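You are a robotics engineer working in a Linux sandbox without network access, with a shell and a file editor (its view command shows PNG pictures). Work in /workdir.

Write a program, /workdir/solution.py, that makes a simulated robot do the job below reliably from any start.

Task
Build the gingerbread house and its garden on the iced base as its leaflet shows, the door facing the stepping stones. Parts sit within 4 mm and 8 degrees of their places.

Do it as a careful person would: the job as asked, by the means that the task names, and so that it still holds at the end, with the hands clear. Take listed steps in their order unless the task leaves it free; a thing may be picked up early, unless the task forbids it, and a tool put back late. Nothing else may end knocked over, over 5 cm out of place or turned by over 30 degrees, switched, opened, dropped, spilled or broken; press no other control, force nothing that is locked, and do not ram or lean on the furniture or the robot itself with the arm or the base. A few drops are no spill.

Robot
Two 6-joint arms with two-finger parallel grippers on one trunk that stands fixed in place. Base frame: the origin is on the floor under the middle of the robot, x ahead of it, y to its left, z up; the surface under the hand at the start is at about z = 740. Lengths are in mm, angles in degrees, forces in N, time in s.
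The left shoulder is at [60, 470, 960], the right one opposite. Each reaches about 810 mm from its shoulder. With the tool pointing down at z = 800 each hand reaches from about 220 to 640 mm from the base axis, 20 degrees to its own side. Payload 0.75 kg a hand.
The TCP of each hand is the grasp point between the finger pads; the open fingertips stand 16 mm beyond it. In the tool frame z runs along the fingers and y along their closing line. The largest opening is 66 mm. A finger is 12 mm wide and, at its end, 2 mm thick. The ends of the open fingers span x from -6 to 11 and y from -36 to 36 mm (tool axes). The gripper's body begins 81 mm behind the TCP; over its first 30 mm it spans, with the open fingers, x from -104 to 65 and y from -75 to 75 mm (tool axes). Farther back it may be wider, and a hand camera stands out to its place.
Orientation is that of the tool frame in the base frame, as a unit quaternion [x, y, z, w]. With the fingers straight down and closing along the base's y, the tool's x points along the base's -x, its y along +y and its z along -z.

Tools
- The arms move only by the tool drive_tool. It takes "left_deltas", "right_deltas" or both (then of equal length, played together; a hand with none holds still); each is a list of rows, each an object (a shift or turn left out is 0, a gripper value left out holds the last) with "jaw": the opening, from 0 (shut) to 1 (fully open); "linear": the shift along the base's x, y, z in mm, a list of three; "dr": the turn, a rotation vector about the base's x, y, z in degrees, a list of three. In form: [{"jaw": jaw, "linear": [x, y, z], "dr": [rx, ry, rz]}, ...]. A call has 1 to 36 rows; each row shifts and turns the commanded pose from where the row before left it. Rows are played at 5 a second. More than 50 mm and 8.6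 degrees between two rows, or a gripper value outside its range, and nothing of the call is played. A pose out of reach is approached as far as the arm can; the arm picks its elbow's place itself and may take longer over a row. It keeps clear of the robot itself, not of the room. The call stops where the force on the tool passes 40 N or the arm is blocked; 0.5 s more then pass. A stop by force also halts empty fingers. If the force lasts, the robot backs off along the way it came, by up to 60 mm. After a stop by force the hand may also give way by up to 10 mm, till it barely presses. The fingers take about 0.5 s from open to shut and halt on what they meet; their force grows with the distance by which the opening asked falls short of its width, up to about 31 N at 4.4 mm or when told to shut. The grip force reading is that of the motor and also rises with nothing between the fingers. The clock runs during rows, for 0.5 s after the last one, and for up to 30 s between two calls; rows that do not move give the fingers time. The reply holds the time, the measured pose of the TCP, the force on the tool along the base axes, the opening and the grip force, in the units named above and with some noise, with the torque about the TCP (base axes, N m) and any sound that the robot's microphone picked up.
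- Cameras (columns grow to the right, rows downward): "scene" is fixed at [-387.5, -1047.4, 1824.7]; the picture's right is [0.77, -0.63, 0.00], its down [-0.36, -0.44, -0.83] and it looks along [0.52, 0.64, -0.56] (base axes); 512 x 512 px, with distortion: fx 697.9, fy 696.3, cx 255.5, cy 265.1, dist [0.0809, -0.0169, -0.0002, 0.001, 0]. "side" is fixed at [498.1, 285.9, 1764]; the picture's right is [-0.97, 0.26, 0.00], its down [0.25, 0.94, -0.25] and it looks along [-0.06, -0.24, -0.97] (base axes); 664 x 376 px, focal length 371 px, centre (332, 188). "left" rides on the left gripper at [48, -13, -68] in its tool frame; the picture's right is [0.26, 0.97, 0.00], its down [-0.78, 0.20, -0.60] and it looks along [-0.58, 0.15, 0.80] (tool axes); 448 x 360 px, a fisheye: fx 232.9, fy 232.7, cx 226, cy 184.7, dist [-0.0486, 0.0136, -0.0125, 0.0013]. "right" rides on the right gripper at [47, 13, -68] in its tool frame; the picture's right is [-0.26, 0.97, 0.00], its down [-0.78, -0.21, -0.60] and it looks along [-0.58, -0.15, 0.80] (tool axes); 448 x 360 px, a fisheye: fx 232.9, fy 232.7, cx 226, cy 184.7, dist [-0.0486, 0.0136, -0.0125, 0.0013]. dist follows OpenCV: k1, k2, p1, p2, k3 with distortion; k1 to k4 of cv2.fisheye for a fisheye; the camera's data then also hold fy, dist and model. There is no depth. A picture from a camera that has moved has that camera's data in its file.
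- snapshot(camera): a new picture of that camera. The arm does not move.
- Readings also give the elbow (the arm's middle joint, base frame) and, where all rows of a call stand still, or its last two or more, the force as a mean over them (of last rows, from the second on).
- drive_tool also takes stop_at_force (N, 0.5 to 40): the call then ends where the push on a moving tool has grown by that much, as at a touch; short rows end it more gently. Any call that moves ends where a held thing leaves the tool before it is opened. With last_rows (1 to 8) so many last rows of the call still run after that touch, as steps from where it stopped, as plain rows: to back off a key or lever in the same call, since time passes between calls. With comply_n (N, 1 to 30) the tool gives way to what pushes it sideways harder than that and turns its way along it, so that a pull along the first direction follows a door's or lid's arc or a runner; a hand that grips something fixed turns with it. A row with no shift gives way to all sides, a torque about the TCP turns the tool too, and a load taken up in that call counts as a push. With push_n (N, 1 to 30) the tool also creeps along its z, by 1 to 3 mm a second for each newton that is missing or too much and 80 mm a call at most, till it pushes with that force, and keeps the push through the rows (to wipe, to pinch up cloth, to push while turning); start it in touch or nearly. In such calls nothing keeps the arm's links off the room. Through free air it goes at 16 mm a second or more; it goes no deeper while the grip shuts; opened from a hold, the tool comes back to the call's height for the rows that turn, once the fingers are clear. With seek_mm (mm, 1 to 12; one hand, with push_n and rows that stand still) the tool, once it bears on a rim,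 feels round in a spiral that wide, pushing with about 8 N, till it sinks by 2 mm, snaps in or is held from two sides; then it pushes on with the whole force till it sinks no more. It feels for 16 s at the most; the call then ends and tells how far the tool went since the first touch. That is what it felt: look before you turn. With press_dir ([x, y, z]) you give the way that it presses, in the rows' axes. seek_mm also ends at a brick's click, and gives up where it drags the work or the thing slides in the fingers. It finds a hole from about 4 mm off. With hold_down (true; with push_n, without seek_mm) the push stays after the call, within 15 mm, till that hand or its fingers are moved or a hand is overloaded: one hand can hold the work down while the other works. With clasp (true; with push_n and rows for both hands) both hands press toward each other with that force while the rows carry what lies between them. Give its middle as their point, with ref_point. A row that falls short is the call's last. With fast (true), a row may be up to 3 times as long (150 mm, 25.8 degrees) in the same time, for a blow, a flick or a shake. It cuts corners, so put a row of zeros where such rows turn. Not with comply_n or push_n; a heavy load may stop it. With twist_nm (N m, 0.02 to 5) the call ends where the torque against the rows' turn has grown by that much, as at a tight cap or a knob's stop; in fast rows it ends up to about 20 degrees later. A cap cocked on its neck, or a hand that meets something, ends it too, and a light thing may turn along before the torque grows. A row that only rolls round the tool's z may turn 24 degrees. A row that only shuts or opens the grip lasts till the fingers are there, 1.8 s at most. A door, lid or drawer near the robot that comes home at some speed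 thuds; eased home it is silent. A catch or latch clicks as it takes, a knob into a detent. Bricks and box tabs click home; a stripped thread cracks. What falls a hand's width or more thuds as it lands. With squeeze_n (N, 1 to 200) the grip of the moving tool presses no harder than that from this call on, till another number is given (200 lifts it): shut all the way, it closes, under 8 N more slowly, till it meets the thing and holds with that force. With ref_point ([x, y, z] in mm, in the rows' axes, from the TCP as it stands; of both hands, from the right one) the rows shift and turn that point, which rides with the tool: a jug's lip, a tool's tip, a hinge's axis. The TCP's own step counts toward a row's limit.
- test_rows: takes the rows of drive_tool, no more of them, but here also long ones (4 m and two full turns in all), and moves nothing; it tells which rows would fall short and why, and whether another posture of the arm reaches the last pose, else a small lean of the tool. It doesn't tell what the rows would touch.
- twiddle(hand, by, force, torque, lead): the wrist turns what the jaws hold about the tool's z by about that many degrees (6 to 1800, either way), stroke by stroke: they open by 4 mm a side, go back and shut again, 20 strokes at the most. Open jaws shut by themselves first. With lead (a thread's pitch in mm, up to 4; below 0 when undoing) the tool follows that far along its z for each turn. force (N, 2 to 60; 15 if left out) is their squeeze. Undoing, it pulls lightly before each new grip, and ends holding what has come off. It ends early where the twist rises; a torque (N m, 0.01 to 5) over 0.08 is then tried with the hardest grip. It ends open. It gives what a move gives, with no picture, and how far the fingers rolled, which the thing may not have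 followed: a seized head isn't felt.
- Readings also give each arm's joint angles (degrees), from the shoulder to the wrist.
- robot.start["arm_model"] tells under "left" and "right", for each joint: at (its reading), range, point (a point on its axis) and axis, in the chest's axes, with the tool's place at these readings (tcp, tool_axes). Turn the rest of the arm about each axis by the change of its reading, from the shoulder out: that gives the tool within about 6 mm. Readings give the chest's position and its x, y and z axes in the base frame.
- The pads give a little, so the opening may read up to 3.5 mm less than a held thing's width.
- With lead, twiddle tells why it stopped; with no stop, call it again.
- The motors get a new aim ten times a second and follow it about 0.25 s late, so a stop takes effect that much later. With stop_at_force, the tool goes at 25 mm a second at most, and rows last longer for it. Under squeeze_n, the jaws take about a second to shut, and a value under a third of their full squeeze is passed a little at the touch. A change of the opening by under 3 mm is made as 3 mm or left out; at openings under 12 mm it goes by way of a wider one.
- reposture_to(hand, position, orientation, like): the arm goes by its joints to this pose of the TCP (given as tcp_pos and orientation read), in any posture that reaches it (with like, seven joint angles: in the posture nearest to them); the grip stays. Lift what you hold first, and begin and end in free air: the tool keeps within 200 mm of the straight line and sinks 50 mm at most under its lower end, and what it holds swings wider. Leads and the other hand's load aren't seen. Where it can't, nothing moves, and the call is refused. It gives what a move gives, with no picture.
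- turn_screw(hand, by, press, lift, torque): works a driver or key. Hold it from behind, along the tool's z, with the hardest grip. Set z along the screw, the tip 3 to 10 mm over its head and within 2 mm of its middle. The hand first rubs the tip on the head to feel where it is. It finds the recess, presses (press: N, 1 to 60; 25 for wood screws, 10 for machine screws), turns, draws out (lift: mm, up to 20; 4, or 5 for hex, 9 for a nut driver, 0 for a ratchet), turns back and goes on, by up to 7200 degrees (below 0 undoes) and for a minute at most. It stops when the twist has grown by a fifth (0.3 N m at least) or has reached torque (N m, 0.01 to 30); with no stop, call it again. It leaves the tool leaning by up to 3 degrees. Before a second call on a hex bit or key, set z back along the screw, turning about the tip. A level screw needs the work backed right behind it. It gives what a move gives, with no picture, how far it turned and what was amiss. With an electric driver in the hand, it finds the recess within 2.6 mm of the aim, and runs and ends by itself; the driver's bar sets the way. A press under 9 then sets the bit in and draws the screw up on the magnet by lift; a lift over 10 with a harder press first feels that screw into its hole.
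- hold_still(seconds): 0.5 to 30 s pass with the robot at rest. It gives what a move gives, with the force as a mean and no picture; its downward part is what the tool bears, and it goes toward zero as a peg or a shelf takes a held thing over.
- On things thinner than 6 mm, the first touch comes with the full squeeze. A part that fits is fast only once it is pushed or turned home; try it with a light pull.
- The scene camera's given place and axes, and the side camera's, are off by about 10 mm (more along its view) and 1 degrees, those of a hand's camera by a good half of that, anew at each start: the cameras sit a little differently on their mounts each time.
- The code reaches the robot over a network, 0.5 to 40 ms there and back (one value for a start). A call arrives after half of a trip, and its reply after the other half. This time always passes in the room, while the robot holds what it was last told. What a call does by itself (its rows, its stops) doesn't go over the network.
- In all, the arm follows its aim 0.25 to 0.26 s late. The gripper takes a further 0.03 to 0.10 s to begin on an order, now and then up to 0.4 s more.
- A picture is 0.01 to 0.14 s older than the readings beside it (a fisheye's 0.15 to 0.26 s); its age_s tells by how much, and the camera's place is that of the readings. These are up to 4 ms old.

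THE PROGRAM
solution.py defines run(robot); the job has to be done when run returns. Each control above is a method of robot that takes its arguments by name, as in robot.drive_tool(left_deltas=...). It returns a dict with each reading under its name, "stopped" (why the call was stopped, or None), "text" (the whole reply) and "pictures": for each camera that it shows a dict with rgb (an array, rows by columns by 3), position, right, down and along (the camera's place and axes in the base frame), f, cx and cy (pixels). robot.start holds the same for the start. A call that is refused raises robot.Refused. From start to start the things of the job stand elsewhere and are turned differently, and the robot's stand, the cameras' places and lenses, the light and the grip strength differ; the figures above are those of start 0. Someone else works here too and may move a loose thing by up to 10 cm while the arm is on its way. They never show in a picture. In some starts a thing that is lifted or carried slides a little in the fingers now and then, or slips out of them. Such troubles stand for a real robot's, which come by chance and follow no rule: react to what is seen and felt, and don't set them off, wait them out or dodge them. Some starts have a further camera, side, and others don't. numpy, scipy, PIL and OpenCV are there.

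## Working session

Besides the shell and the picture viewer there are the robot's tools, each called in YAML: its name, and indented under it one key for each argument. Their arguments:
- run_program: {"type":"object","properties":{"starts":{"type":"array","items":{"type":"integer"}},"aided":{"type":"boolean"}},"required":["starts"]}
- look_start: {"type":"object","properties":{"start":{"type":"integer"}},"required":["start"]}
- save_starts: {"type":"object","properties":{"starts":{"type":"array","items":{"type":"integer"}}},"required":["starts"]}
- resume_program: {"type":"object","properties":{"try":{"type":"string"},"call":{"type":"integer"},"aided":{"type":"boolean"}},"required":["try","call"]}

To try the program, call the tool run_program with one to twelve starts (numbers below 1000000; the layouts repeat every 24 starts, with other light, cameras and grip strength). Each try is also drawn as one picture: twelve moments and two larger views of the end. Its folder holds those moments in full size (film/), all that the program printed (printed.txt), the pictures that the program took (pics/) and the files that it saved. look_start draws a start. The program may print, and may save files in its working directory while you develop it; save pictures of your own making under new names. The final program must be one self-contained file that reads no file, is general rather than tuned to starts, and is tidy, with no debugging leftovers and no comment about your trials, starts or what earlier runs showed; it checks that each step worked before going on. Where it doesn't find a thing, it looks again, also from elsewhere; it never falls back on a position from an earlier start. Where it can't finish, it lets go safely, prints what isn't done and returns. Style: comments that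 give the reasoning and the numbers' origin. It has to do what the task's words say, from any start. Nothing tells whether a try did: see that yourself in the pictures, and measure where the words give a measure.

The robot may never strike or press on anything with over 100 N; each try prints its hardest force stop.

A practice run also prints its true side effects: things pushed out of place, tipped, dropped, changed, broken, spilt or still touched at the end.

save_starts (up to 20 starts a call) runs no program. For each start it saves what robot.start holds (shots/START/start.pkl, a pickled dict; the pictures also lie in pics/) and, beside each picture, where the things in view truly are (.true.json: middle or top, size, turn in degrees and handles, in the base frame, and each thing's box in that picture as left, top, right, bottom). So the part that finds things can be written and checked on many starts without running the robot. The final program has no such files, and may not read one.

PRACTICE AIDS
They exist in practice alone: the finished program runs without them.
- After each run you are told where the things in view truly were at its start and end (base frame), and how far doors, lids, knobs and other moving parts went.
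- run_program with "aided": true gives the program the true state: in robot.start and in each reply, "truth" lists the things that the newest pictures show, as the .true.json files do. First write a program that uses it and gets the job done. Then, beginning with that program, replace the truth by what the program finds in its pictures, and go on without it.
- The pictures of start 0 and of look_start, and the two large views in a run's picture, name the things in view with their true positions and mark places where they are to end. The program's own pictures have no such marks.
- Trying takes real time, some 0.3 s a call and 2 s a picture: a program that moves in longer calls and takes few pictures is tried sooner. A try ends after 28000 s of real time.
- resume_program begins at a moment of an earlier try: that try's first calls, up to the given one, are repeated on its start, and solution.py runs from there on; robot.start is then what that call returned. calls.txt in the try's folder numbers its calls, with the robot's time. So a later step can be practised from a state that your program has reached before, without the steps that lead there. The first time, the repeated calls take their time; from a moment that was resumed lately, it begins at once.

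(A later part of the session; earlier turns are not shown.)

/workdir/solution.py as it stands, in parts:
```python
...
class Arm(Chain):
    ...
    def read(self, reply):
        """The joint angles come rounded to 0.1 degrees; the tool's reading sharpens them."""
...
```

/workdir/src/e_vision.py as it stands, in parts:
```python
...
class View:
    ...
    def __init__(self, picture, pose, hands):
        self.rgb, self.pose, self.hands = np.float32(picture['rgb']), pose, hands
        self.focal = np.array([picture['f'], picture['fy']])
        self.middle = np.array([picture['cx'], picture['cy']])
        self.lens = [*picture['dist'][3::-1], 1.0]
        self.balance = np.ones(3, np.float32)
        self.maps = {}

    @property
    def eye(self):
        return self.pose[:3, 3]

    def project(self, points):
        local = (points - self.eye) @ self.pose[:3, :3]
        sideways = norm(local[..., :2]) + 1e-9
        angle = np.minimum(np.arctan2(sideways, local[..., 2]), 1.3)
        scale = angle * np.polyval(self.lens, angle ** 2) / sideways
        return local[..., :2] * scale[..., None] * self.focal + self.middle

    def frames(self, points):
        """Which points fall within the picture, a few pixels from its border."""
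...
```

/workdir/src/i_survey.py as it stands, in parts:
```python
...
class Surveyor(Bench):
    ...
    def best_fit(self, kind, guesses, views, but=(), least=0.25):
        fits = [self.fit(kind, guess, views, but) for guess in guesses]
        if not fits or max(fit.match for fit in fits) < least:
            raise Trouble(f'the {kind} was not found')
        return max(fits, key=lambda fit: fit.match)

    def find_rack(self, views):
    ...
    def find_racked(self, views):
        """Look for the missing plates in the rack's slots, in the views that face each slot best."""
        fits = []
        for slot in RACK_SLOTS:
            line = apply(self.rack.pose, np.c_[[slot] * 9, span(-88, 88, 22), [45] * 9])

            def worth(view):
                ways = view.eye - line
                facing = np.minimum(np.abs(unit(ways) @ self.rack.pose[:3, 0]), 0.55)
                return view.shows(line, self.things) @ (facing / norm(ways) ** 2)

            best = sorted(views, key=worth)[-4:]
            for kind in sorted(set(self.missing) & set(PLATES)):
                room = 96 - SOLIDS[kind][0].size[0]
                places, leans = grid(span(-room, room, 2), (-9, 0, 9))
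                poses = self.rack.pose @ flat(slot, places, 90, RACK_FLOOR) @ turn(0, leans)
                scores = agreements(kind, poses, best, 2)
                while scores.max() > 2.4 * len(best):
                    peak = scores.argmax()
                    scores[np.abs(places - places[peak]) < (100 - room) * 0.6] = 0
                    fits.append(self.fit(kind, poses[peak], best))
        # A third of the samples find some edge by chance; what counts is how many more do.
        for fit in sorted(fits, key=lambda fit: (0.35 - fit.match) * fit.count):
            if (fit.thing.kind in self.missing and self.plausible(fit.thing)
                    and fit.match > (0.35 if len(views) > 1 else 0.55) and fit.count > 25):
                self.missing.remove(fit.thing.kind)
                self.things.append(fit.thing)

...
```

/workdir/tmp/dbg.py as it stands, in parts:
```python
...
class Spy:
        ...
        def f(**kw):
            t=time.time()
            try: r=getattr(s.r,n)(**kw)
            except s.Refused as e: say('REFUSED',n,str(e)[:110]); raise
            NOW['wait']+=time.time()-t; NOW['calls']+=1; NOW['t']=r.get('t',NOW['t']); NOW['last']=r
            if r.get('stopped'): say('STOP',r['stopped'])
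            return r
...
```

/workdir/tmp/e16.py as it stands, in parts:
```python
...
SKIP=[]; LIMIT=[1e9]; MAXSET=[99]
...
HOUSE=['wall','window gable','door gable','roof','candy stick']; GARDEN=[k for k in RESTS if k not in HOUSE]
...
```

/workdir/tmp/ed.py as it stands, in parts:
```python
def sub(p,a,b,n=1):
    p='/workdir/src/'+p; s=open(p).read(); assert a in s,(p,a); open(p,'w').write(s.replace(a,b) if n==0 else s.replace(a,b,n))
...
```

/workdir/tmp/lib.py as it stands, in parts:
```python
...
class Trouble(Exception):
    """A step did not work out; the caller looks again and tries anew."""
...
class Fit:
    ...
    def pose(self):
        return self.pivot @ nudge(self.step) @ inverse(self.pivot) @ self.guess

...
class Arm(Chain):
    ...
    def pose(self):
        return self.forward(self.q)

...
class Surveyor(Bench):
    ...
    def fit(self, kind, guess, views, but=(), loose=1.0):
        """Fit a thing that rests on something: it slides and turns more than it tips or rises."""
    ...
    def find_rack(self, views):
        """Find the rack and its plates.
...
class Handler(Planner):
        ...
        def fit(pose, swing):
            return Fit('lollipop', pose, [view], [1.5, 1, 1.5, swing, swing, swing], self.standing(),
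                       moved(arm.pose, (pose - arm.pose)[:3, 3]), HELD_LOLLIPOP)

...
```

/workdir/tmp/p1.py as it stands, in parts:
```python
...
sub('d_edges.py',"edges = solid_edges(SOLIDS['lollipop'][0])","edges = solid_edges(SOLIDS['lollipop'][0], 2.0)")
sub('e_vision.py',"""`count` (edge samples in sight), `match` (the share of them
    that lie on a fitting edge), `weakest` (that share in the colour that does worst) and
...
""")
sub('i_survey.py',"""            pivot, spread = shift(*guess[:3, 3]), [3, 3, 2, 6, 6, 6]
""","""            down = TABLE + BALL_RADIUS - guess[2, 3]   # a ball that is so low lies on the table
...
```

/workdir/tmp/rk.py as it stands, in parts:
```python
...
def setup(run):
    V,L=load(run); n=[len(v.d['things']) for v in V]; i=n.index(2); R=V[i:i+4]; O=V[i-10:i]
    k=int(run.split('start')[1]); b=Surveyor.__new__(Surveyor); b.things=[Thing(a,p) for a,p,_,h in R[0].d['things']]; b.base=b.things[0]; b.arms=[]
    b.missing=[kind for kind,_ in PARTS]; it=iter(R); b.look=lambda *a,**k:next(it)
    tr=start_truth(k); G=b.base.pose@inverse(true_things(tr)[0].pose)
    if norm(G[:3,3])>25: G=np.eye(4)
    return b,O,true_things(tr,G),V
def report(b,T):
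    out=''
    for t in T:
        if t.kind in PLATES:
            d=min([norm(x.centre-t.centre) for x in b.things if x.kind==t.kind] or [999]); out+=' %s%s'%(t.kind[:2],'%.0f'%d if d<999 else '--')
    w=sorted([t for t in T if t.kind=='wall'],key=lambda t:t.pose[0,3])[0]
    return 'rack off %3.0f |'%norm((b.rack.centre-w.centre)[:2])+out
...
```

```bash
cd /workdir; cat src/m_build.py; cat tmp/e16.py tmp/s1.py tmp/dbg.py tmp/rk.py build.py
```

```text
# ---------------------------------------------------------------------------------------------
# The job
# ---------------------------------------------------------------------------------------------

def at_rest(kind, seat):
    return raised(seat, -FALL.get(kind, 0))


def sits(thing, seat, within=3.2):
    """Whether a part is as near its place as the task asks, 4 mm and 8 degrees.

    What is to take another part must stand more upright than that. A lollipop leans as far as its
    hole lets it, so it is its height that tells.
    """
    pose = at_rest(thing.kind, seat)
    off = (thing.centre - apply(pose, thing.middle)) * ([0.5, 0.5, 1] if thing.kind == 'lollipop' else 1)
    return norm(off) < within and misfit(thing, pose)[1] < (4 if thing.kind in ('wall', 'footed tree') else 8)


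class Builder(Handler):
    def __init__(self, robot):
        super().__init__(robot)
        self.rack_place = None   # where the rack stood at first
        self.arranged = False    # base and rack stand within reach
        self.doubtful = False    # something may have moved unseen
        # Odd pictures can also leave a fit or a plan with nothing to work on.
        self.mishaps = (Trouble, robot.Refused, ValueError, LookupError, cv2.error)

    def go_home(self):
        for arm in sorted(self.arms, key=lambda arm: -abs(arm.pose[1, 3])):
            with contextlib.suppress(Trouble):
                self.send_home(arm)

    def prepare(self):
        self.go_home()
        self.calibrate(4)
        self.survey()
        self.rack_place, self.doubtful = Thing('rack', self.rack.pose), bool(self.missing)

    def write_off(self):
        self.missing += [thing.kind for thing in self.things if thing.lost]
        self.things = [thing for thing in self.things if not thing.lost]

    def take_stock(self):
        """After a mishap: look the table over, follow the holders, and find what is lost."""
        self.write_off()
        self.go_home()
        self.floor = TABLE + 125
        try:
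            views = self.overview()
            for holder in [thing for thing in self.things if thing.kind in HOLDERS]:
                self.follow(holder, views)
        finally:
            self.floor = TABLE
        self.review()
        self.write_off()
        self.find_missing(views)
        for kind, seat in self.todo():   # a part may have slipped right into its place
            if not any(kind in BEARS.get(other, ()) for other, _ in self.todo()):
                for thing, like in itertools.product(self.loose(kind), seat @ SYMMETRY[kind]):
                    if sits(thing, self.base.pose @ like):
                        thing.seat = like
        self.doubtful = False

    def follow(self, holder, views):
        """If a holder has been moved, find it; what it carries has gone along."""
        fit, group = self.fit(holder.kind, holder.pose, views, [holder]), [holder, *self.riders(holder)]

        def backing(fit):
            carry = fit.pose[None] @ inverse(holder.pose)
            return sum(agreements(thing.kind, carry @ thing.pose, views, 2)[0] for thing in group)

        if fit.match < 0.5:
            guesses = sweep(holder.kind, flat(0, 0, 0), views,
                            [thing for thing in self.things if thing not in group],
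                            allowed=lambda ground: norm(ground - holder.centre) < 130)
            guesses = [guess @ turn(2, 180 * (guess[:3, 0] @ holder.pose[:3, 0] < 0)) @ shift(x)
                       for guess in guesses for x in ((-41, 0, 41) if holder is self.rack else (0,))]
            fits = [self.fit(holder.kind, guess, views, group) for guess in guesses]
            fit = max([fit] + [each for each in fits if each.match > 0.5], key=backing)
        if norm(fit.thing.centre - holder.centre) > 4 and fit.match > 0.3:
            self.shift_holder(holder, flat(*fit.pose[:2, 3], yaw_of(fit.pose), holder.pose[2, 3]))
            self.arranged = False

    def inspect(self, thing):
        """A close look at a part, to bring its pose up to date."""
        fit = self.examine(thing, 0.55)
        if fit.match < (0.4 if upright(thing.kind, thing.pose) else 0.47):
            thing.lost = True
            raise Trouble(f'the {thing.kind} is no longer where it was')
        thing.pose = fit.pose

    def take(self, things, seat_costs=None):
        """Pick up the handiest of these parts; returns the arm that holds it."""
        seat_costs = seat_costs or dict.fromkeys(self.arms, LAYING[things[0].kind])
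        plan, doubted = self.plan_pick(things, seat_costs), None
        for _ in range(3):
            if plan:
                self.inspect(plan[0])
                plan = self.plan_pick(plan[:1], seat_costs)
            if not plan:
                break
            if self.pick(*plan, trust=doubted is not None and misfit(plan[0], doubted)[0] < 3):
                return plan[1]
            doubted = plan[0].pose
        self.arranged = False
        raise Trouble(f'no {things[0].kind} can be reached')

    def arrange(self):
        """The arms are too short for the kit as it is laid out: draw rack and base nearer."""
        self.arranged = self.setbacks > 2   # if this keeps failing, make do as things stand
        for holder, costs in ((self.rack, self.rack_costs), (self.base, self.base_costs)):
            for _ in range(8):
                step = self.plan_site(holder, costs(), [self.rack_place] * (holder is self.base))
                if not norm(step):
                    break
                self.haul(holder, step)
        self.arranged = True

    def haul(self, holder, step):
        """Shift a holder by a step; but if a loose part lies in its way, only move that aside."""
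        others = [thing for thing in self.standing(*self.riders(holder)) if thing.kind in RESTS]
        hits = self.in_the_way(holder, step, [thing for thing in others if thing.seat is None])
        if hits:
            lane = [Thing(holder.kind, moved(holder.pose, share * step)) for share in (0.5, 1, 1.15)]
            arm = self.take(hits[:1])
            self.put_down(arm, self.plan_put_down(arm, None, lane))
        else:
            self.drag(holder, step)
            self.find_holder(holder)

    def find_holder(self, holder):
        if holder is self.base:
            self.calibration.base_moved()
            self.calibrate(3)
        else:
            views = [self.look(apply(holder.pose, [x, 0, 30]), distances=(220, 260, 300))
                     for x in (-60, 60)]
            self.shift_holder(holder, self.fit(holder.kind, holder.pose, views, [holder], 2).pose)

    def verify(self, thing, views):
        """See that a built-in part is at its seat, or else count it as loose again."""
        pose = self.base.pose @ thing.seat
        spots, fits = apply(pose, PART_BALLS[thing.kind][:, :3]), []
        borne = [other for other in self.built() if thing in self.bearers(other.kind, other.seat)]
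        # Some room is left for the pictures' error, as long as the part is easily taken out again.
        within = 4.2 if borne or thing.kind in FALL else 3.2
        for side in (None, pose[:3, 1], -pose[:3, 1], pose[:3, 0]):
            if side is not None:
                with contextlib.suppress(Trouble):
                    views = views[-1:] + [self.look(spots, wish=from_side(side + Z), but=[thing])]
                    self.sight_base(views[-1:])
            pose = self.base.pose @ thing.seat
            for loose in (0.7, 2.5):
                fits.append(self.fit(thing.kind, at_rest(thing.kind, pose), views, [thing], loose))
                if fits[-1].match > 0.45 and sits(fits[-1].thing, pose, within):
                    return
        fits.append(self.refit(thing.kind, at_rest(thing.kind, pose), views, [thing]))
        fit = max(fits, key=lambda fit: fit.match)
        # But for a roof, what bears another part is held in place by it, and mostly hidden.
        if fit.count > 25 and (thing.kind == 'roof' or not borne):
            thing.pose, thing.lost = fit.pose, fit.match < 0.45
            for each in [thing, *borne]:
                each.seat = None
            print(f'The {thing.kind} is not at its place.')
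            self.doubtful = True

    def review(self):
        """Verify all that is built, the latest first, in pictures from all round."""
        views = []
        for bearing in (45, 135, 225, 315) if self.built() else ():
            with contextlib.suppress(Trouble):
                way = self.base.pose[:3, :3] @ turn(2, bearing)[:3, 0]
                views.append(self.look(self.base.centre + 45 * way + 35 * Z,
                                       distances=(220, 260, 320), wish=from_side(way + Z)))
        self.sight_base(views)
        for thing in self.built()[::-1]:
            if thing.seat is not None:
                self.verify(thing, views)

    def build_in(self, kind, seat):
        """One step toward getting a part to this seat."""
        arm = next((arm for arm in self.arms if arm.load), None)
        strays = sorted((thing for thing in self.riders(self.base) if thing.seat is None),
                        key=lambda thing: -thing.centre[2])
        if arm and arm.load.kind != kind:
            self.put_away(arm)
            return
        seat_costs = self.seat_costs(kind, seat)
        if arm and arm.faults < 2 and np.isfinite(self.plan_seating(arm, self.base.pose @ seat)[0]
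                                                  + unseen(kind, arm.hold)):
            thing, views = arm.load, self.seat(arm, seat)
            if views:
                self.sight_base(views)
                self.verify(thing, views)
        elif arm and (kind in PLATES or kind == 'cap' and arm.hold[2, 2] > 0):   # upside down
            self.hand_over(arm, seat_costs)
        elif arm:
            self.put_down(arm, self.plan_put_down(arm, seat_costs))
        elif strays and strays[0].kind != kind:
            self.take(strays[:1])
        elif self.loose(kind):
            self.take(strays[:1] or self.loose(kind), seat_costs)
        else:
            raise Trouble(f'no {kind} can be found')

    def put_rack_back(self):
        for _ in range(3):
            step = (self.rack_place.centre - self.rack.centre) * [1, 1, 0]
            if norm(step) > 20:
                self.haul(self.rack, step)

    def step(self):
        """Do the next thing that needs doing; returns whether all is done."""
        if not self.rack_place:
            self.prepare()
        elif self.doubtful:
            self.take_stock()
        elif not self.todo():
            if self.setbacks < 4:
                self.put_rack_back()
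            self.review()
            return not self.todo()
        elif not self.arranged and not any(arm.load for arm in self.arms):
            self.arrange()
        else:
            self.build_in(*self.todo()[0])
        return False

    def work(self):
        """Go on till all is done, or till many steps in a row have built nothing in."""
        least = len(PARTS)
        while self.idle < 40:
            try:
                if self.step():
                    return
            except self.mishaps as trouble:
                print(f'Looking again: {trouble}.')
                self.doubtful, self.setbacks = True, self.setbacks + 1
            self.idle += 1
            if len(self.todo()) < least:
                least, self.idle, self.setbacks = len(self.todo()), 0, 0

    def wind_up(self):
        """Lay down what is still held, take the hands away, and say what is not done."""
        self.idle = self.setbacks = 0
        for _, arm in itertools.product(range(4), self.arms):
            with contextlib.suppress(*self.mishaps):
                if arm.load:
                    self.setbacks += 1
                    self.put_away(arm)
        with contextlib.suppress(*self.mishaps):
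            if self.rack_place:
                self.put_rack_back()
        with contextlib.suppress(*self.mishaps):
            self.go_home()
        if self.todo():
            print('Not built in: ' + ', '.join(kind for kind, _ in self.todo()) + '.')
        else:
            print('The house and its garden are built.')
        if self.rack_place and norm(self.rack_place.centre - self.rack.centre) > 50:
            print('The rack is not back at its place.')


def run(robot):
    builder = Builder(robot)
    builder.work()
    builder.wind_up()
def trace(cls,name,show=lambda s,a,r:''):
    @wrap_method(cls,name)
    def _(f,s,*a,**k):
        try: r=f(s,*a,**k)
        except Trouble as e:
            if not hasattr(e,'told'): e.told=1; say(name,'TROUBLE',e,[(x.name,x.lineno) for x in traceback.extract_tb(e.__traceback__) if x.name not in('_','<lambda>')])
            raise
        t=show(s,a,r)
        if t is not None: say(name,t)
        return r
def tinfo(t): return '%s %s'%(t.kind,t.centre.round())
trace(Handler,'pick',lambda s,a,r:'%s %s %s tilt %.0f gap %.1f slack %.0f'%(r,tinfo(a[0]),a[1].name,angle_between(a[1].pose[:3,2],-Z),a[1].gap,a[1].slack(a[1].pose)))
trace(Handler,'hand_over',lambda s,a,r:'%s'%s.other(a[0]).pose[:3,3].round()); trace(Handler,'put_down',lambda s,a,r:a[1][:3,3].round()); trace(Handler,'drag',lambda s,a,r:'%s %s'%(tinfo(a[0]),a[1]))
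trace(Builder,'find_holder',lambda s,a,r:'%s %.0f'%(tinfo(a[0]),yaw_of(a[0].pose)))
LASTFIT=[]
@wrap_method(Fit,'__init__')
def _(f,s,*a,**k): f(s,*a,**k); LASTFIT.append(s); del LASTFIT[:-12]
def finfo(f): return 'm%.2f n%d %s'%(f.match,f.count,f.step.round(1))
@wrap_method(Handler,'gauge')
def _(f,s,arm,views):
    LASTFIT.clear(); r=f(s,arm,views); b=max(LASTFIT,key=lambda x:x.match-.03*LASTFIT.index(x))
    say('  gauge v%d'%len(views),'try%d'%LASTFIT.index(b),finfo(b),('AT %s'%difference(np.eye(4),inverse(s.base.pose@LOW[0])@arm.load.pose).round(1)) if LOW else ''); return r
trace(Handler,'sight_base',lambda s,a,r:None if min(f.match for f in LASTFIT[-1-len(a[0]):])>.7 and max(norm(f.step[:3]) for f in LASTFIT[-1-len(a[0]):])<2 else ' | '.join('m%.2f n%d %s'%(f.match,f.count,f.step[:3].round(1)) for f in LASTFIT[-1-len(a[0]):]))
trace(Builder,'inspect',lambda s,a,r:tinfo(a[0])+finfo(LASTFIT[-1]))
trace(Builder,'verify',lambda s,a,r:('SEATED ' if a[0].seat is not None else 'UNSEATED ')+tinfo(a[0])+finfo(LASTFIT[-1]))
trace(Builder,'review',lambda s,a,r:'done')
def after(b): pass
trace(Builder,'follow',lambda s,a,r:tinfo(a[0])+finfo(LASTFIT[-1]))
trace(Builder,'take_stock',lambda s,a,r:'missing %s'%s.missing)
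trace(Builder,'prepare',lambda s,a,r:'missing %s %s'%(s.missing,[tinfo(t) for t in s.things if t.kind not in PLATES]))
trace(Builder,'step',lambda s,a,r:None)
@wrap_method(Handler,'close_on')
def _(f,s,arm,thing,grasp,width):
    say('  pregrasp',finfo(LASTFIT[-1]))
    try: f(s,arm,thing,grasp,width)
    finally: say('  closed %.1f/%.0f force %.1f'%(arm.gap,width,NOW['last'][arm.name+'_grip_force']),difference(np.eye(4),inverse(thing.pose@grasp)@arm.pose).round(1))
LOW=[]
@wrap_method(Handler,'lower')
def _(f,s,arm,seat,*a):
    LOW.append(seat); say('lower',arm.load.kind,arm.name,'tilt %.0f slack %.0f'%(angle_between(arm.pose[:3,2],-Z),arm.slack(arm.pose))); B[:]=[s]
    try: return f(s,arm,seat,*a)
    finally: LOW.clear()
B=[]
@wrap_method(Arm,'glide')
def _(f,s,goal,*a,**k):
    f(s,goal,*a,**k)
    if LOW:
        P=inverse(B[0].base.pose@LOW[0]); say('    aim',(P@goal@s.hold)[:3,3].round(1),'err',difference(P@goal@s.hold,P@s.load.pose).round(1))
@wrap_method(Surveyor,'confirm')
def _(f,s,fit):
    r=f(s,fit); say('confirm',fit.thing.kind,fit.thing.centre.round(),round(fit.match,2),bool(r),finfo(LASTFIT[-1]),len(LASTFIT[-1].views)); return r
SKIP=[]; LIMIT=[1e9]; MAXSET=[99]
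@wrap_method(Planner,'todo')
def _(f,s): return [p for p in f(s) if p[0] not in SKIP]
@wrap_method(Builder,'step')
def _(f,s):
    if NOW['t']>LIMIT[0] or s.setbacks>MAXSET[0]: raise TimeoutError('time')
    pickle.dump(dict(views=VIEWS,moves=MOVES),open('log.pkl','wb'))
    try: return f(s)
    except Trouble: raise
    except Exception: say(traceback.format_exc()); raise
def layout(robot):
    b=[t for t in robot.start['truth'] if 'base' in t['name']][0]['centre']
    return min(BASES,key=lambda k:norm(np.array(BASES[k])-b[:2]))
HOUSE=['wall','window gable','door gable','roof','candy stick']; GARDEN=[k for k in RESTS if k not in HOUSE]
def run(robot):
    setup(robot); b=Builder(Spy(robot))
    try: b.work(); b.wind_up(); after(b); say('TODO',[k for k,_ in b.todo()])
    except Exception: say(traceback.format_exc()); b.snap(b.arms[0])
    finish()
BASES={0: (505, 56), 1: (556, 67), 2: (472, 41), 3: (449, 77), 4: (506, 42), 5: (544, 73), 6: (509, 30), 7: (552, -20), 8: (552, -70), 9: (447, -7), 10: (509, -70), 11: (556, -12), 12: (566, 28), 13: (527, -49), 14: (538, 37), 15: (531, -86), 16: (632, -109), 17: (537, 42), 18: (535, -165), 19: (536, -48), 20: (538, -41), 21: (538, 41), 22: (539, 89), 23: (563, -21)}
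def setup(robot):
    LIMIT[0]=3200; MAXSET[0]=2


# ---- development only ----
import pickle, time, traceback, os
np.set_printoptions(precision=2,suppress=True,linewidth=170)
NOTE=open('note.txt','w'); T0=time.time(); VIEWS=[]; MOVES=[]; NOW={'t':0,'calls':0,'wait':0}
def say(*a): print('[%4.0f %4.0f %3d]'%(time.time()-T0,NOW['t'],len(VIEWS)),*a,file=NOTE,flush=True)
class Spy:
    def __init__(s,r): s.r=r; s.start=r.start; s.Refused=r.Refused
    def __getattr__(s,n):
        def f(**kw):
            t=time.time()
            try: r=getattr(s.r,n)(**kw)
            except s.Refused as e: say('REFUSED',n,str(e)[:110]); raise
            NOW['wait']+=time.time()-t; NOW['calls']+=1; NOW['t']=r.get('t',NOW['t']); NOW['last']=r
            if r.get('stopped'): say('STOP',r['stopped'])
            return r
        return f
def wrap_method(cls,name):
    def deco(g):
        f=getattr(cls,name); setattr(cls,name,lambda s,*a,**k:g(f,s,*a,**k))
    return deco
@wrap_method(Bench,'snap')
def _(f,s,arm):
    v=f(s,arm); v.index=len(VIEWS); r=NOW['last']; p=r['pictures'][arm.name]
    VIEWS.append(dict(pic={**p,'rgb':cv2.imencode('.png',p['rgb'])[1]},pose=v.pose,hands=v.hands,balance=v.balance,arm=arm.name,reading=arm.reading,zero=arm.zero,mount=arm.mount,truth=r.get('truth'),
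        things=[(t.kind,t.pose.copy(),t.seat is not None,any(a.load is t for a in s.arms)) for t in s.things],call=NOW['calls'],t=NOW['t']))
    return v
@wrap_method(Arm,'follow')
def _(f,s,path,*a,**k):
    q0=s.q; f(s,path,*a,**k); MOVES.append((s.name,q0,path[-1],s.q,s.trim.copy(),np.diff(np.vstack([q0,path]),axis=0)[-1],len(path)))
def finish():
    pickle.dump(dict(views=VIEWS,moves=MOVES),open('log.pkl','wb')); say('end; waited %.0f cpu %.0f calls %d'%(NOW['wait'],time.process_time(),NOW['calls']))
"offline: rack and racked plates on recorded survey views"
from data import *
import sys,time
def setup(run):
    V,L=load(run); n=[len(v.d['things']) for v in V]; i=n.index(2); R=V[i:i+4]; O=V[i-10:i]
    k=int(run.split('start')[1]); b=Surveyor.__new__(Surveyor); b.things=[Thing(a,p) for a,p,_,h in R[0].d['things']]; b.base=b.things[0]; b.arms=[]
    b.missing=[kind for kind,_ in PARTS]; it=iter(R); b.look=lambda *a,**k:next(it)
    tr=start_truth(k); G=b.base.pose@inverse(true_things(tr)[0].pose)
    if norm(G[:3,3])>25: G=np.eye(4)
    return b,O,true_things(tr,G),V
def report(b,T):
    out=''
    for t in T:
        if t.kind in PLATES:
            d=min([norm(x.centre-t.centre) for x in b.things if x.kind==t.kind] or [999]); out+=' %s%s'%(t.kind[:2],'%.0f'%d if d<999 else '--')
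    w=sorted([t for t in T if t.kind=='wall'],key=lambda t:t.pose[0,3])[0]
    return 'rack off %3.0f |'%norm((b.rack.centre-w.centre)[:2])+out
if __name__=='__main__':
  for run in sys.argv[1:]:
    b,O,T,V=setup(run); t0=time.time(); b.find_rack(O); print(run[2:],report(b,T),'%.0fs'%(time.time()-t0),flush=True)
import glob,sys
parts=sorted(glob.glob('/workdir/src/*.py'))
src=''.join(open(p).read() for p in parts)
open('/workdir/tmp/lib.py','w').write(src)
if len(sys.argv)>1:
    extra=''.join(open(f).read() for f in sys.argv[1:] if f!='final')
    open('/workdir/solution.py','w').write(src+extra)
```

```bash
cd /workdir/tmp; cat f1.txt f2.txt | cut -c1-900; cat > rk2.py <<'E'
from rk import *
for run in sys.argv[1:]:
    b,O,T,V=setup(run)
    of=b.best_fit
    def bf(kind,guesses,views,but=(),least=.25):
        fits=[b.fit(kind,g,views,but) for g in guesses]
        print('   ',['%.0f m%.2f n%d'%(f.pose[0,3],f.match,f.count) for f in fits]); return max(fits,key=lambda f:f.match)
    b.best_fit=bf
    b.find_rack(O); print(run[2:],report(b,T),flush=True)
E
python3 rk2.py 028_start110 028_start100 028_start101
```

```text
0 base [-160.    0.] wall:L>L1 wall:L>L1 wind:L>L1 door:L>L0 roof:R>R1 roof:R_ roof:R>R2 cand:R>R2 foot:L>L1 foot:L>L0 poin:L~>R2 poin:L~>R3 stem:R>R6 loll:L>L1 loll:R12 rack [-140.    0.] loll:L_ base [-240.    0.] wall:L>L0 wall:L>L1 wind:L>L1 door:L>L0 roof:R>R1 roof:R_ roof:L>L0 cand:R>R2 foot:L>L5 foot:L>L2 poin:L~>R1 poin:L~>R1 stem:R>R2 loll:L>L3 loll:R>R5 cap:R>R1 fenc:L>L2 fenc:L>L2 fenc:L
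    ['496 m0.59 n1211']
    ['417 m0.50 n1063', '457 m0.50 n1257', '496 m0.50 n1396', '536 m0.43 n1491', '576 m0.36 n1541']
    ['417 m0.70 n720', '456 m0.74 n812', '496 m0.72 n919']
8_start110 rack off  42 | wa1 fo2 po2 wa1 fo1 po2 do-- wi1 fe2 fe2 fe2
    ['533 m0.55 n1099']
    ['453 m0.48 n1068', '494 m0.49 n1244', '534 m0.48 n1391', '575 m0.40 n1505', '615 m0.32 n1589']
    ['494 m0.73 n780', '534 m0.79 n783']
8_start100 rack off   2 | wa2 fo1 po3 wa2 fo2 po2 do1 wi2 fe2 fe2 fe2
    ['488 m0.64 n990']
    ['407 m0.50 n1100', '448 m0.51 n1270', '489 m0.52 n1405', '530 m0.44 n1511', '571 m0.36 n1597']
    ['489 m0.89 n769']
8_start101 rack off   2 | wa3 fo4 po3 wa2 fo3 po4 do3 wi3 fe3 fe3 fe3
```

```bash
cd /workdir/tmp; cat ed.py data.py st.py; ls ../runs | awk -F_ '{print $1}' | uniq -c | tail -15; ls ../runs/028_start110; du -sh ../runs; df -h /workdir | tail -1
```

```text
def sub(p,a,b,n=1):
    p='/workdir/src/'+p; s=open(p).read(); assert a in s,(p,a); open(p,'w').write(s.replace(a,b) if n==0 else s.replace(a,b,n))
def between(p,a,b,new):
    "replace from the start of a up to the start of b (b=None: to the end)"
    p='/workdir/src/'+p; s=open(p).read(); i=s.index(a); j=len(s) if b is None else s.index(b,i+1); open(p,'w').write(s[:i]+new+s[j:])
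from vt1 import *
def load(path):
    L=pickle.load(open(path if path.endswith('.pkl') else f'/workdir/runs/{path}/log.pkl','rb')); out=[]
    for d in L['views']:
        p={**d['pic'],'rgb':cv2.imdecode(d['pic']['rgb'],1)}
        v=View(p,d['pose'],d['hands']); v.balance=d['balance']; v.d=d; out.append(v)
    return out,L
def label(im,t):
    im=np.ascontiguousarray(im); cv2.putText(im,str(t),(4,14),0,.5,(0,255,255),1,cv2.LINE_AA); return im
def bgr(v): return np.uint8(v.rgb[...,::-1])
NAMES={'iced base':'base','side wall':'wall','footed tree half':'footed tree','pointed tree half':'pointed tree','door gable':'door gable','window gable':'window gable','chocolate fence':'fence','lollipop':'lollipop','roof panel':'roof','meringue stalk':'stem'}
def true_things(tr,G=np.eye(4)):
    out=[]
    for t in tr:
        k=NAMES[t['name']]; th=Thing(k,np.eye(4)); th.raw=t
        th.pose=G@flat(*t['centre'][:2],t['yaw'],t['centre'][2])@shift(*-th.middle); out.append(th)
    return out
def start_truth(k):
    import glob
    best={}
    for f in glob.glob(f'/workdir/shots/{k%24}/pics/*.true.json'):
        T=json.load(open(f))['things']
        if len(T)>len(best): best=T
    return best
def scene(run,k):
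    V,L=load(f'{run}_start{k}'); tr=start_truth(k); mine=[t for t in V[-1].d['things'] if t[0]=='base'][0][1]
    G=mine@inverse(true_things(tr)[0].pose); return V,true_things(tr,G),G
def recal(V):
    "early views get the final calibration"
    for v in V:
        last=[w for w in V if w.d['arm']==v.d['arm']][-1].d
        v.pose=Chain(v.d['arm']).forward(v.d['reading']+last['zero'])@last['mount']; v.balance=last['balance']
def mosaic(views,level=TABLE,cell=1.6,others=(),f=lambda v:v.rgb[...,::-1]):
    xs,ys=span(150,860,cell),span(-600,560,cell)
    ground=np.stack(np.broadcast_arrays(xs[::-1,None],ys[::-1],level),-1); tot=1e-9; acc=0
    for v in views:
        c=ground[::4,::4]; w=((v.eye[2]-level)*250/norm(c-v.eye)**2)**4*v.shows(c.reshape(-1,3),others).reshape(c.shape[:2])
        w,px=(cv2.warpAffine(np.float32(a),np.eye(2,3)*4,ground.shape[1::-1],borderMode=cv2.BORDER_REPLICATE) for a in (w,v.project(c)))
        w=w**2; tot=tot+w[...,None]; acc=acc+w[...,None]*sample(np.ascontiguousarray(f(v)),px)
    return np.uint8(acc/tot)
STEM={k:(860-2*(y-356*(k//3)),560-2*(x-581*(k%3))) for k,(x,y) in enumerate([(441,189),(883,237),(1419,286),(406,459),(1010,438),(1560,603),(285,986),(1045,823),(1614,964),(452,1331),(1016,1172),(1578,1318)])}
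def zoom(v,im,P,r=20,k=4):
    p=v.project(np.array([P],float))[0]; return cv2.resize(cv2.getRectSubPix(im,(2*r,2*r),(float(p[0]),float(p[1]))),None,fx=k,fy=k,interpolation=cv2.INTER_NEAREST)
"state(V,i): a Builder on a kinematic stand-in, as things stood at view i"
from sv import *
import lib as S
class Rb:
    class Refused(Exception): pass
    def __init__(s,k): s.start=pickle.load(open(f'/workdir/shots/{k%24}/start.pkl','rb'))
def state(V,i,k=0):
    b=S.Builder(Rb(k)); d=V[i].d
    for arm in b.arms:
        w=[v for v in V[:i+2] if v.d['arm']==arm.name][-1].d if arm.name!=d['arm'] else d
        arm.reading,arm.zero,arm.mount=w['reading'],w['zero'],w['mount']; arm.gap=w.get('gap',66)
        def go(path,gap=None,free=True,arm=arm):
            arm.reading=path[-1]-arm.zero; arm.gap=arm.gap if gap is None else gap
            if arm.load: arm.load.pose=arm.pose@arm.hold
        arm.follow=go; arm.anchor=lambda:None
    for kind,p,seated,held in d['things']:
        t=S.Thing(kind,p); b.things.append(t)
        if kind=='base': b.base=t
        if kind=='rack': b.rack=t; b.left_end=355
        if kind=='block': b.right_end=t.centre[1]-115
        if seated:
            t.seat=inverse(b.base.pose)@p
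        if held:
            arm=min(b.arms,key=lambda a:norm(a.pose[:3,3]-t.centre)); arm.load=t; arm.hold=inverse(arm.pose)@p; arm.grasp=inverse(arm.hold)
            arm.width={'lollipop':23,'roof':19,'stem':18,'cap':28.5,'candy stick':9}.get(kind,6.5); arm.gap=arm.width-2
    r0=[t for t in next(v for v in V if any(t[0]=='rack' for t in v.d['things']) and any(t[0]=='block' for t in v.d['things'])).d['things'] if t[0]=='rack'][0]
    b.rack_place=S.Thing('rack',r0[1]); b.left_end=b.rack_place.centre[1]+125; b.floor,b.far_end=TABLE,np.inf; b.arranged=True
    return b
      1 017
      4 018
      1 019
     12 020
     12 021
      4 022
      2 023
      6 024
     12 025
      1 026
      4 027
     12 028
      3 029
      2 030
      2 031
calls.txt
film
film.png
log.pkl
note.txt
pics
printed.txt
solution.py
5.8G	../runs
/dev/vda        252G  7.4G   74G  10% /
```

```bash
cd /workdir/tmp; python3 - <<'E'
from ed import *
sub('i_survey.py',"""        if not fits or max(fit.match for fit in fits) < least:
            raise Trouble(f'the {kind} was not found')
        return max(fits, key=lambda fit: fit.match)
""","""        if not fits or max(fit.match for fit in fits) < least:
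            raise Trouble(f'the {kind} was not found')
        return max((fit for fit in fits if fit.match >= least), key=lambda fit: fit.evidence)
""")
sub('i_survey.py',"""        # A third of the samples find some edge by chance; what counts is how many more do.
        for fit in sorted(fits, key=lambda fit: (0.35 - fit.match) * fit.count):
""","""        for fit in sorted(fits, key=lambda fit: -fit.evidence):
""")
sub('e_vision.py',"""    @property
    def doubt(self):
        return np.sqrt(np.diag(np.linalg.inv(self.information + np.diag(self.spread ** -2))))
""","""    @property
    def evidence(self):
        \"\"\"A third of the samples find some edge by chance; what counts is how many more do.\"\"\"
        return (self.match - 0.35) * self.count
""")
E
grep -n "doubt\b" ../src/*.py; cd ..; python3 build.py; cd tmp; cat > rk2.py <<'E'
from rk import *
for run in sys.argv[1:]:
  try:
    b,O,T,V=setup(run)
    def bf(kind,guesses,views,but=(),least=.25):
        fits=[b.fit(kind,g,views,but) for g in guesses]
        print('   ',['%.0f %.0f'%(f.pose[0,3],f.evidence) for f in fits],end=''); return max(fits,key=lambda f:f.evidence)
    b.best_fit=bf
    b.find_rack(O); print('\n',run[2:],report(b,T),flush=True)
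  except Exception as e: print(run,repr(e))
E
cat f1.txt f2.txt | cut -c1-900; python3 rk2.py $(cd ../runs; ls -d 028_*)
```

```text
0 base [-160.    0.] wall:L>L1 wall:L>L1 wind:L>L1 door:L>L0 roof:R>R1 roof:R_ roof:R>R2 cand:R>R2 foot:L>L1 foot:L>L0 poin:L~>R2 poin:L~>R3 stem:R>R6 loll:L>L1 loll:R_ loll:L>L1 cap:R>R4 fenc:L>L2 fenc:L>L1 fenc:L>L1 | 1030 s sim, 90 cpu
1 loll:R_ stem:R_ base [-200.    0.] wall:L>L1 wall:L>L1 wind:L>L1 door:L>L0 roof:R>R1 roof:R_ roof:R>R3 cand:R>R2 foot:L>L1 foot:L>L0 poin:L~>R3 poin:L~>R5 stem:L>L3 loll:R12 rack [-140.    0.] loll:L_ base [-240.    0.] wall:L>L0 wall:L>L1 wind:L>L1 door:L>L0 roof:R>R1 roof:R_ roof:L>L0 cand:R>R2 foot:L>L5 foot:L>L2 poin:L~>R1 poin:L~>R1 stem:R>R2 loll:L>L3 loll:R>R5 cap:R>R1 fenc:L>L2 fenc:L>L2 fenc:L>L2 rack [140.  -0.] | 1097 s sim, 70 cpu
13 rack [-120.    0.] loll:R_ base [-180.   20.] wall:L>L2 wall:L>L1 wind:L>L6 door:L>L1 roof:R>R0 roof:R>R1 cand:R>R1 foot:L>L3 foot:L>L1 poin:L~>R4 poin:L~>R2 stem:R>R3 loll:R_ loll:L>L1 loll:R
    ['533 219']    ['453 134', '494 174', '534 181', '575 77', '615 -42']    ['534 351']
 8_start100 rack off   2 | wa2 fo1 po3 wa2 fo2 po2 do1 wi2 fe2 fe2 fe2
    ['488 289']    ['407 170', '448 207', '489 233', '530 132', '571 14']    ['489 415']
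 8_start101 rack off   2 | wa3 fo4 po3 wa2 fo3 po4 do3 wi3 fe3 fe3 fe3
    ['458 212']    ['376 134', '416 181', '457 213', '498 120', '539 -10']    ['416 296', '457 369']
 8_start102 rack off   2 | wa4 fo4 po3 wa3 fo3 po5 do5 wi3 fe6 fe4 fe3
    ['565 166']    ['485 155', '525 188', '566 205', '607 106', '647 -18']    ['566 373']
 8_start103 rack off   3 | wa3 fo4 po2 wa4 fo4 po5 do4 wi4 fe4 fe3 fe2
    ['538 87']    ['456 198', '497 256', '538 309', '579 207', '620 78']    ['538 495']
 8_start104 rack off   2 | wa3 fo3 po4 wa3 fo4 po4 do5 wi3 fe4 fe3 fe3
    ['534 188']    ['452 213', '493 278', '534 326', '575 217', '616 97']    ['534 495']
 8_start105 rack off   1 | wa2 fo1 po1 wa2 fo2 po1 do2 wi3 fe1 fe0 fe1
    ['490 426']    ['408 130', '449 161', '490 194', '531 111', '572 13']    ['490 373']
 8_start106 rack off   0 | wa1 fo2 po1 wa1 fo1 po2 do2 wi2 fe1 fe1 fe1
    ['445 67']    ['364 89', '405 103', '445 124', '485 29', '525 -91']    ['445 295']
 8_start107 rack off   3 | wa3 fo4 po3 wa3 fo3 po3 do3 wi3 fe3 fe2 fe2
    ['585 312']    ['503 153', '544 189', '585 216', '626 126', '667 5']    ['585 411']
 8_start108 rack off   2 | wa2 fo2 po2 wa2 fo1 po2 do3 wi2 fe2 fe2 fe1
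    ['536 164']    ['456 158', '496 192', '536 242', '576 151', '616 21']    ['536 365']
 8_start109 rack off   4 | wa-- fo5 po4 wa-- fo4 po5 do4 wi4 fe4 fe4 fe3
    ['496 295']    ['417 165', '457 193', '496 212', '536 122', '576 13']    ['496 387']
 8_start110 rack off   3 | wa1 fo2 po2 wa1 fo1 po2 do1 wi1 fe2 fe2 fe2
    ['480 223']    ['397 191', '438 236', '479 272', '520 192', '561 51']    ['479 457']
 8_start111 rack off   2 | wa2 fo3 po2 wa2 fo2 po2 do5 wi3 fe2 fe3 fe2
```

```bash
cd /workdir; cat > tmp/s2.py <<'E'
def setup(robot):
    LIMIT[0]=1300; MAXSET[0]=3; SKIP[:]=HOUSE+['footed tree','pointed tree','fence']
E
python3 build.py tmp/dbg.py tmp/e16.py tmp/s2.py; python3 -c "import ast;ast.parse(open('solution.py').read())"; cat tmp/f1.txt; echo; cat tmp/f2.txt
```

```text
0 base [-160.    0.] wall:L>L1 wall:L>L1 wind:L>L1 door:L>L0 roof:R>R1 roof:R_ roof:R>R2 cand:R>R2 foot:L>L1 foot:L>L0 poin:L~>R2 poin:L~>R3 stem:R>R6 loll:L>L1 loll:R_ loll:L>L1 cap:R>R4 fenc:L>L2 fenc:L>L1 fenc:L>L1 | 1030 s sim, 90 cpu
1 loll:R_ stem:R_ base [-200.    0.] wall:L>L1 wall:L>L1 wind:L>L1 door:L>L0 roof:R>R1 roof:R_ roof:R>R3 cand:R>R2 foot:L>L1 foot:L>L0 poin:L~>R3 poin:L~>R5 stem:L>L3 loll:R_ loll:L>L2 loll:R_ loll:L>L2 cap:R>R3 fenc:L>L2 fenc:L>L1 fenc:L>L1 | 1110 s sim, 160 cpu
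2 stem:L_ base [-140.  -20.] wall:L>L2 wall:L>L1 wind:L>L0 door:L>L1 roof:R>R2 roof:R>R0 cand:R>R1 foot:L>L0 foot:L>L0 poin:L~~>L1 poin:L~~>L2 stem:L>L2 loll:R>R1 loll:R>R4 cap:R>R7 fenc:L~>R1 fenc:L>L2 fenc:L>L1 | 1083 s sim, 84 cpu
3 base [-100.  -60.] wall:L>L2 wall:L>L1 wind:L>L2 door:L>L1 roof:R>R1 roof:R>R1 cand:R>R2 foot:L>L1 foot:L>L0 poin:L~>R4 poin:L~>R2 stem:R>R5 loll:R_ loll:L>L2 loll:R_ loll:L>L1 cap:R>R2 fenc:L>L3 fenc:L>L1 fenc:L>L0 | 979 s sim, 136 cpu
4 loll:L_ base [-180.    0.] wall:L>L1 wall:L>L1 wind:L>L0 door:L>L1 roof:R>R1 roof:R
12 rack [-140.    0.] loll:L_ base [-240.    0.] wall:L>L0 wall:L>L1 wind:L>L1 door:L>L0 roof:R>R1 roof:R_ roof:L>L0 cand:R>R2 foot:L>L5 foot:L>L2 poin:L~>R1 poin:L~>R1 stem:R>R2 loll:L>L3 loll:R>R5 cap:R>R1 fenc:L>L2 fenc:L>L2 fenc:L>L2 rack [140.  -0.] | 1097 s sim, 70 cpu
13 rack [-120.    0.] loll:R_ base [-180.   20.] wall:L>L2 wall:L>L1 wind:L>L6 door:L>L1 roof:R>R0 roof:R>R1 cand:R>R1 foot:L>L3 foot:L>L1 poin:L~>R4 poin:L~>R2 stem:R>R3 loll:R_ loll:L>L1 loll:R>R5 cap:R>R2 fenc:L>L4 fenc:L>L1 fenc:L>L1 rack [120.   0.] | 1022 s sim, 123 cpu
14 roof:R_ base [-220.    0.] wall:L>L0 wall:L>L1 wind:L>L0 door:L>L0 roof:R>R1 roof:R_ roof:L>L1 cand:R>R2 foot:L>L4 foot:L>L1 poin:L~>R1 poin:L~>R5 stem:R>R2 loll:R>R5 loll:R_ loll:R>R3 cap:R>R1 fenc:L>L2 fenc:L>L2 fenc:L>L2 | 1045 s sim, 107 cpu
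15 base [-180.   80.] wall:L>L3 wall:L>L1 wind:L>L3 door:L>L1 roof:R>R1 roof:R_ roof:R>R2 cand:R>R1 foot:L>L1 foot:L>L1 poin:L~>R2 poin:L~>R3 stem:R>R4 loll:R_ loll:L>L2 loll:R>R7 cap:R>R3 fenc:L>L4 fenc:L>L10 fenc:L>L1 | 1038 s sim, 145 cpu
16 rack [-140.    0.] base [-40.  20.] loll:R_ base [-60.   0.] wall:L>L7 wall:L~>R2 wind:L~>R5 door:L~>R2 roof:R>R2 roof:R_ roof:L>L3 cand:R>R3 foot:R
```

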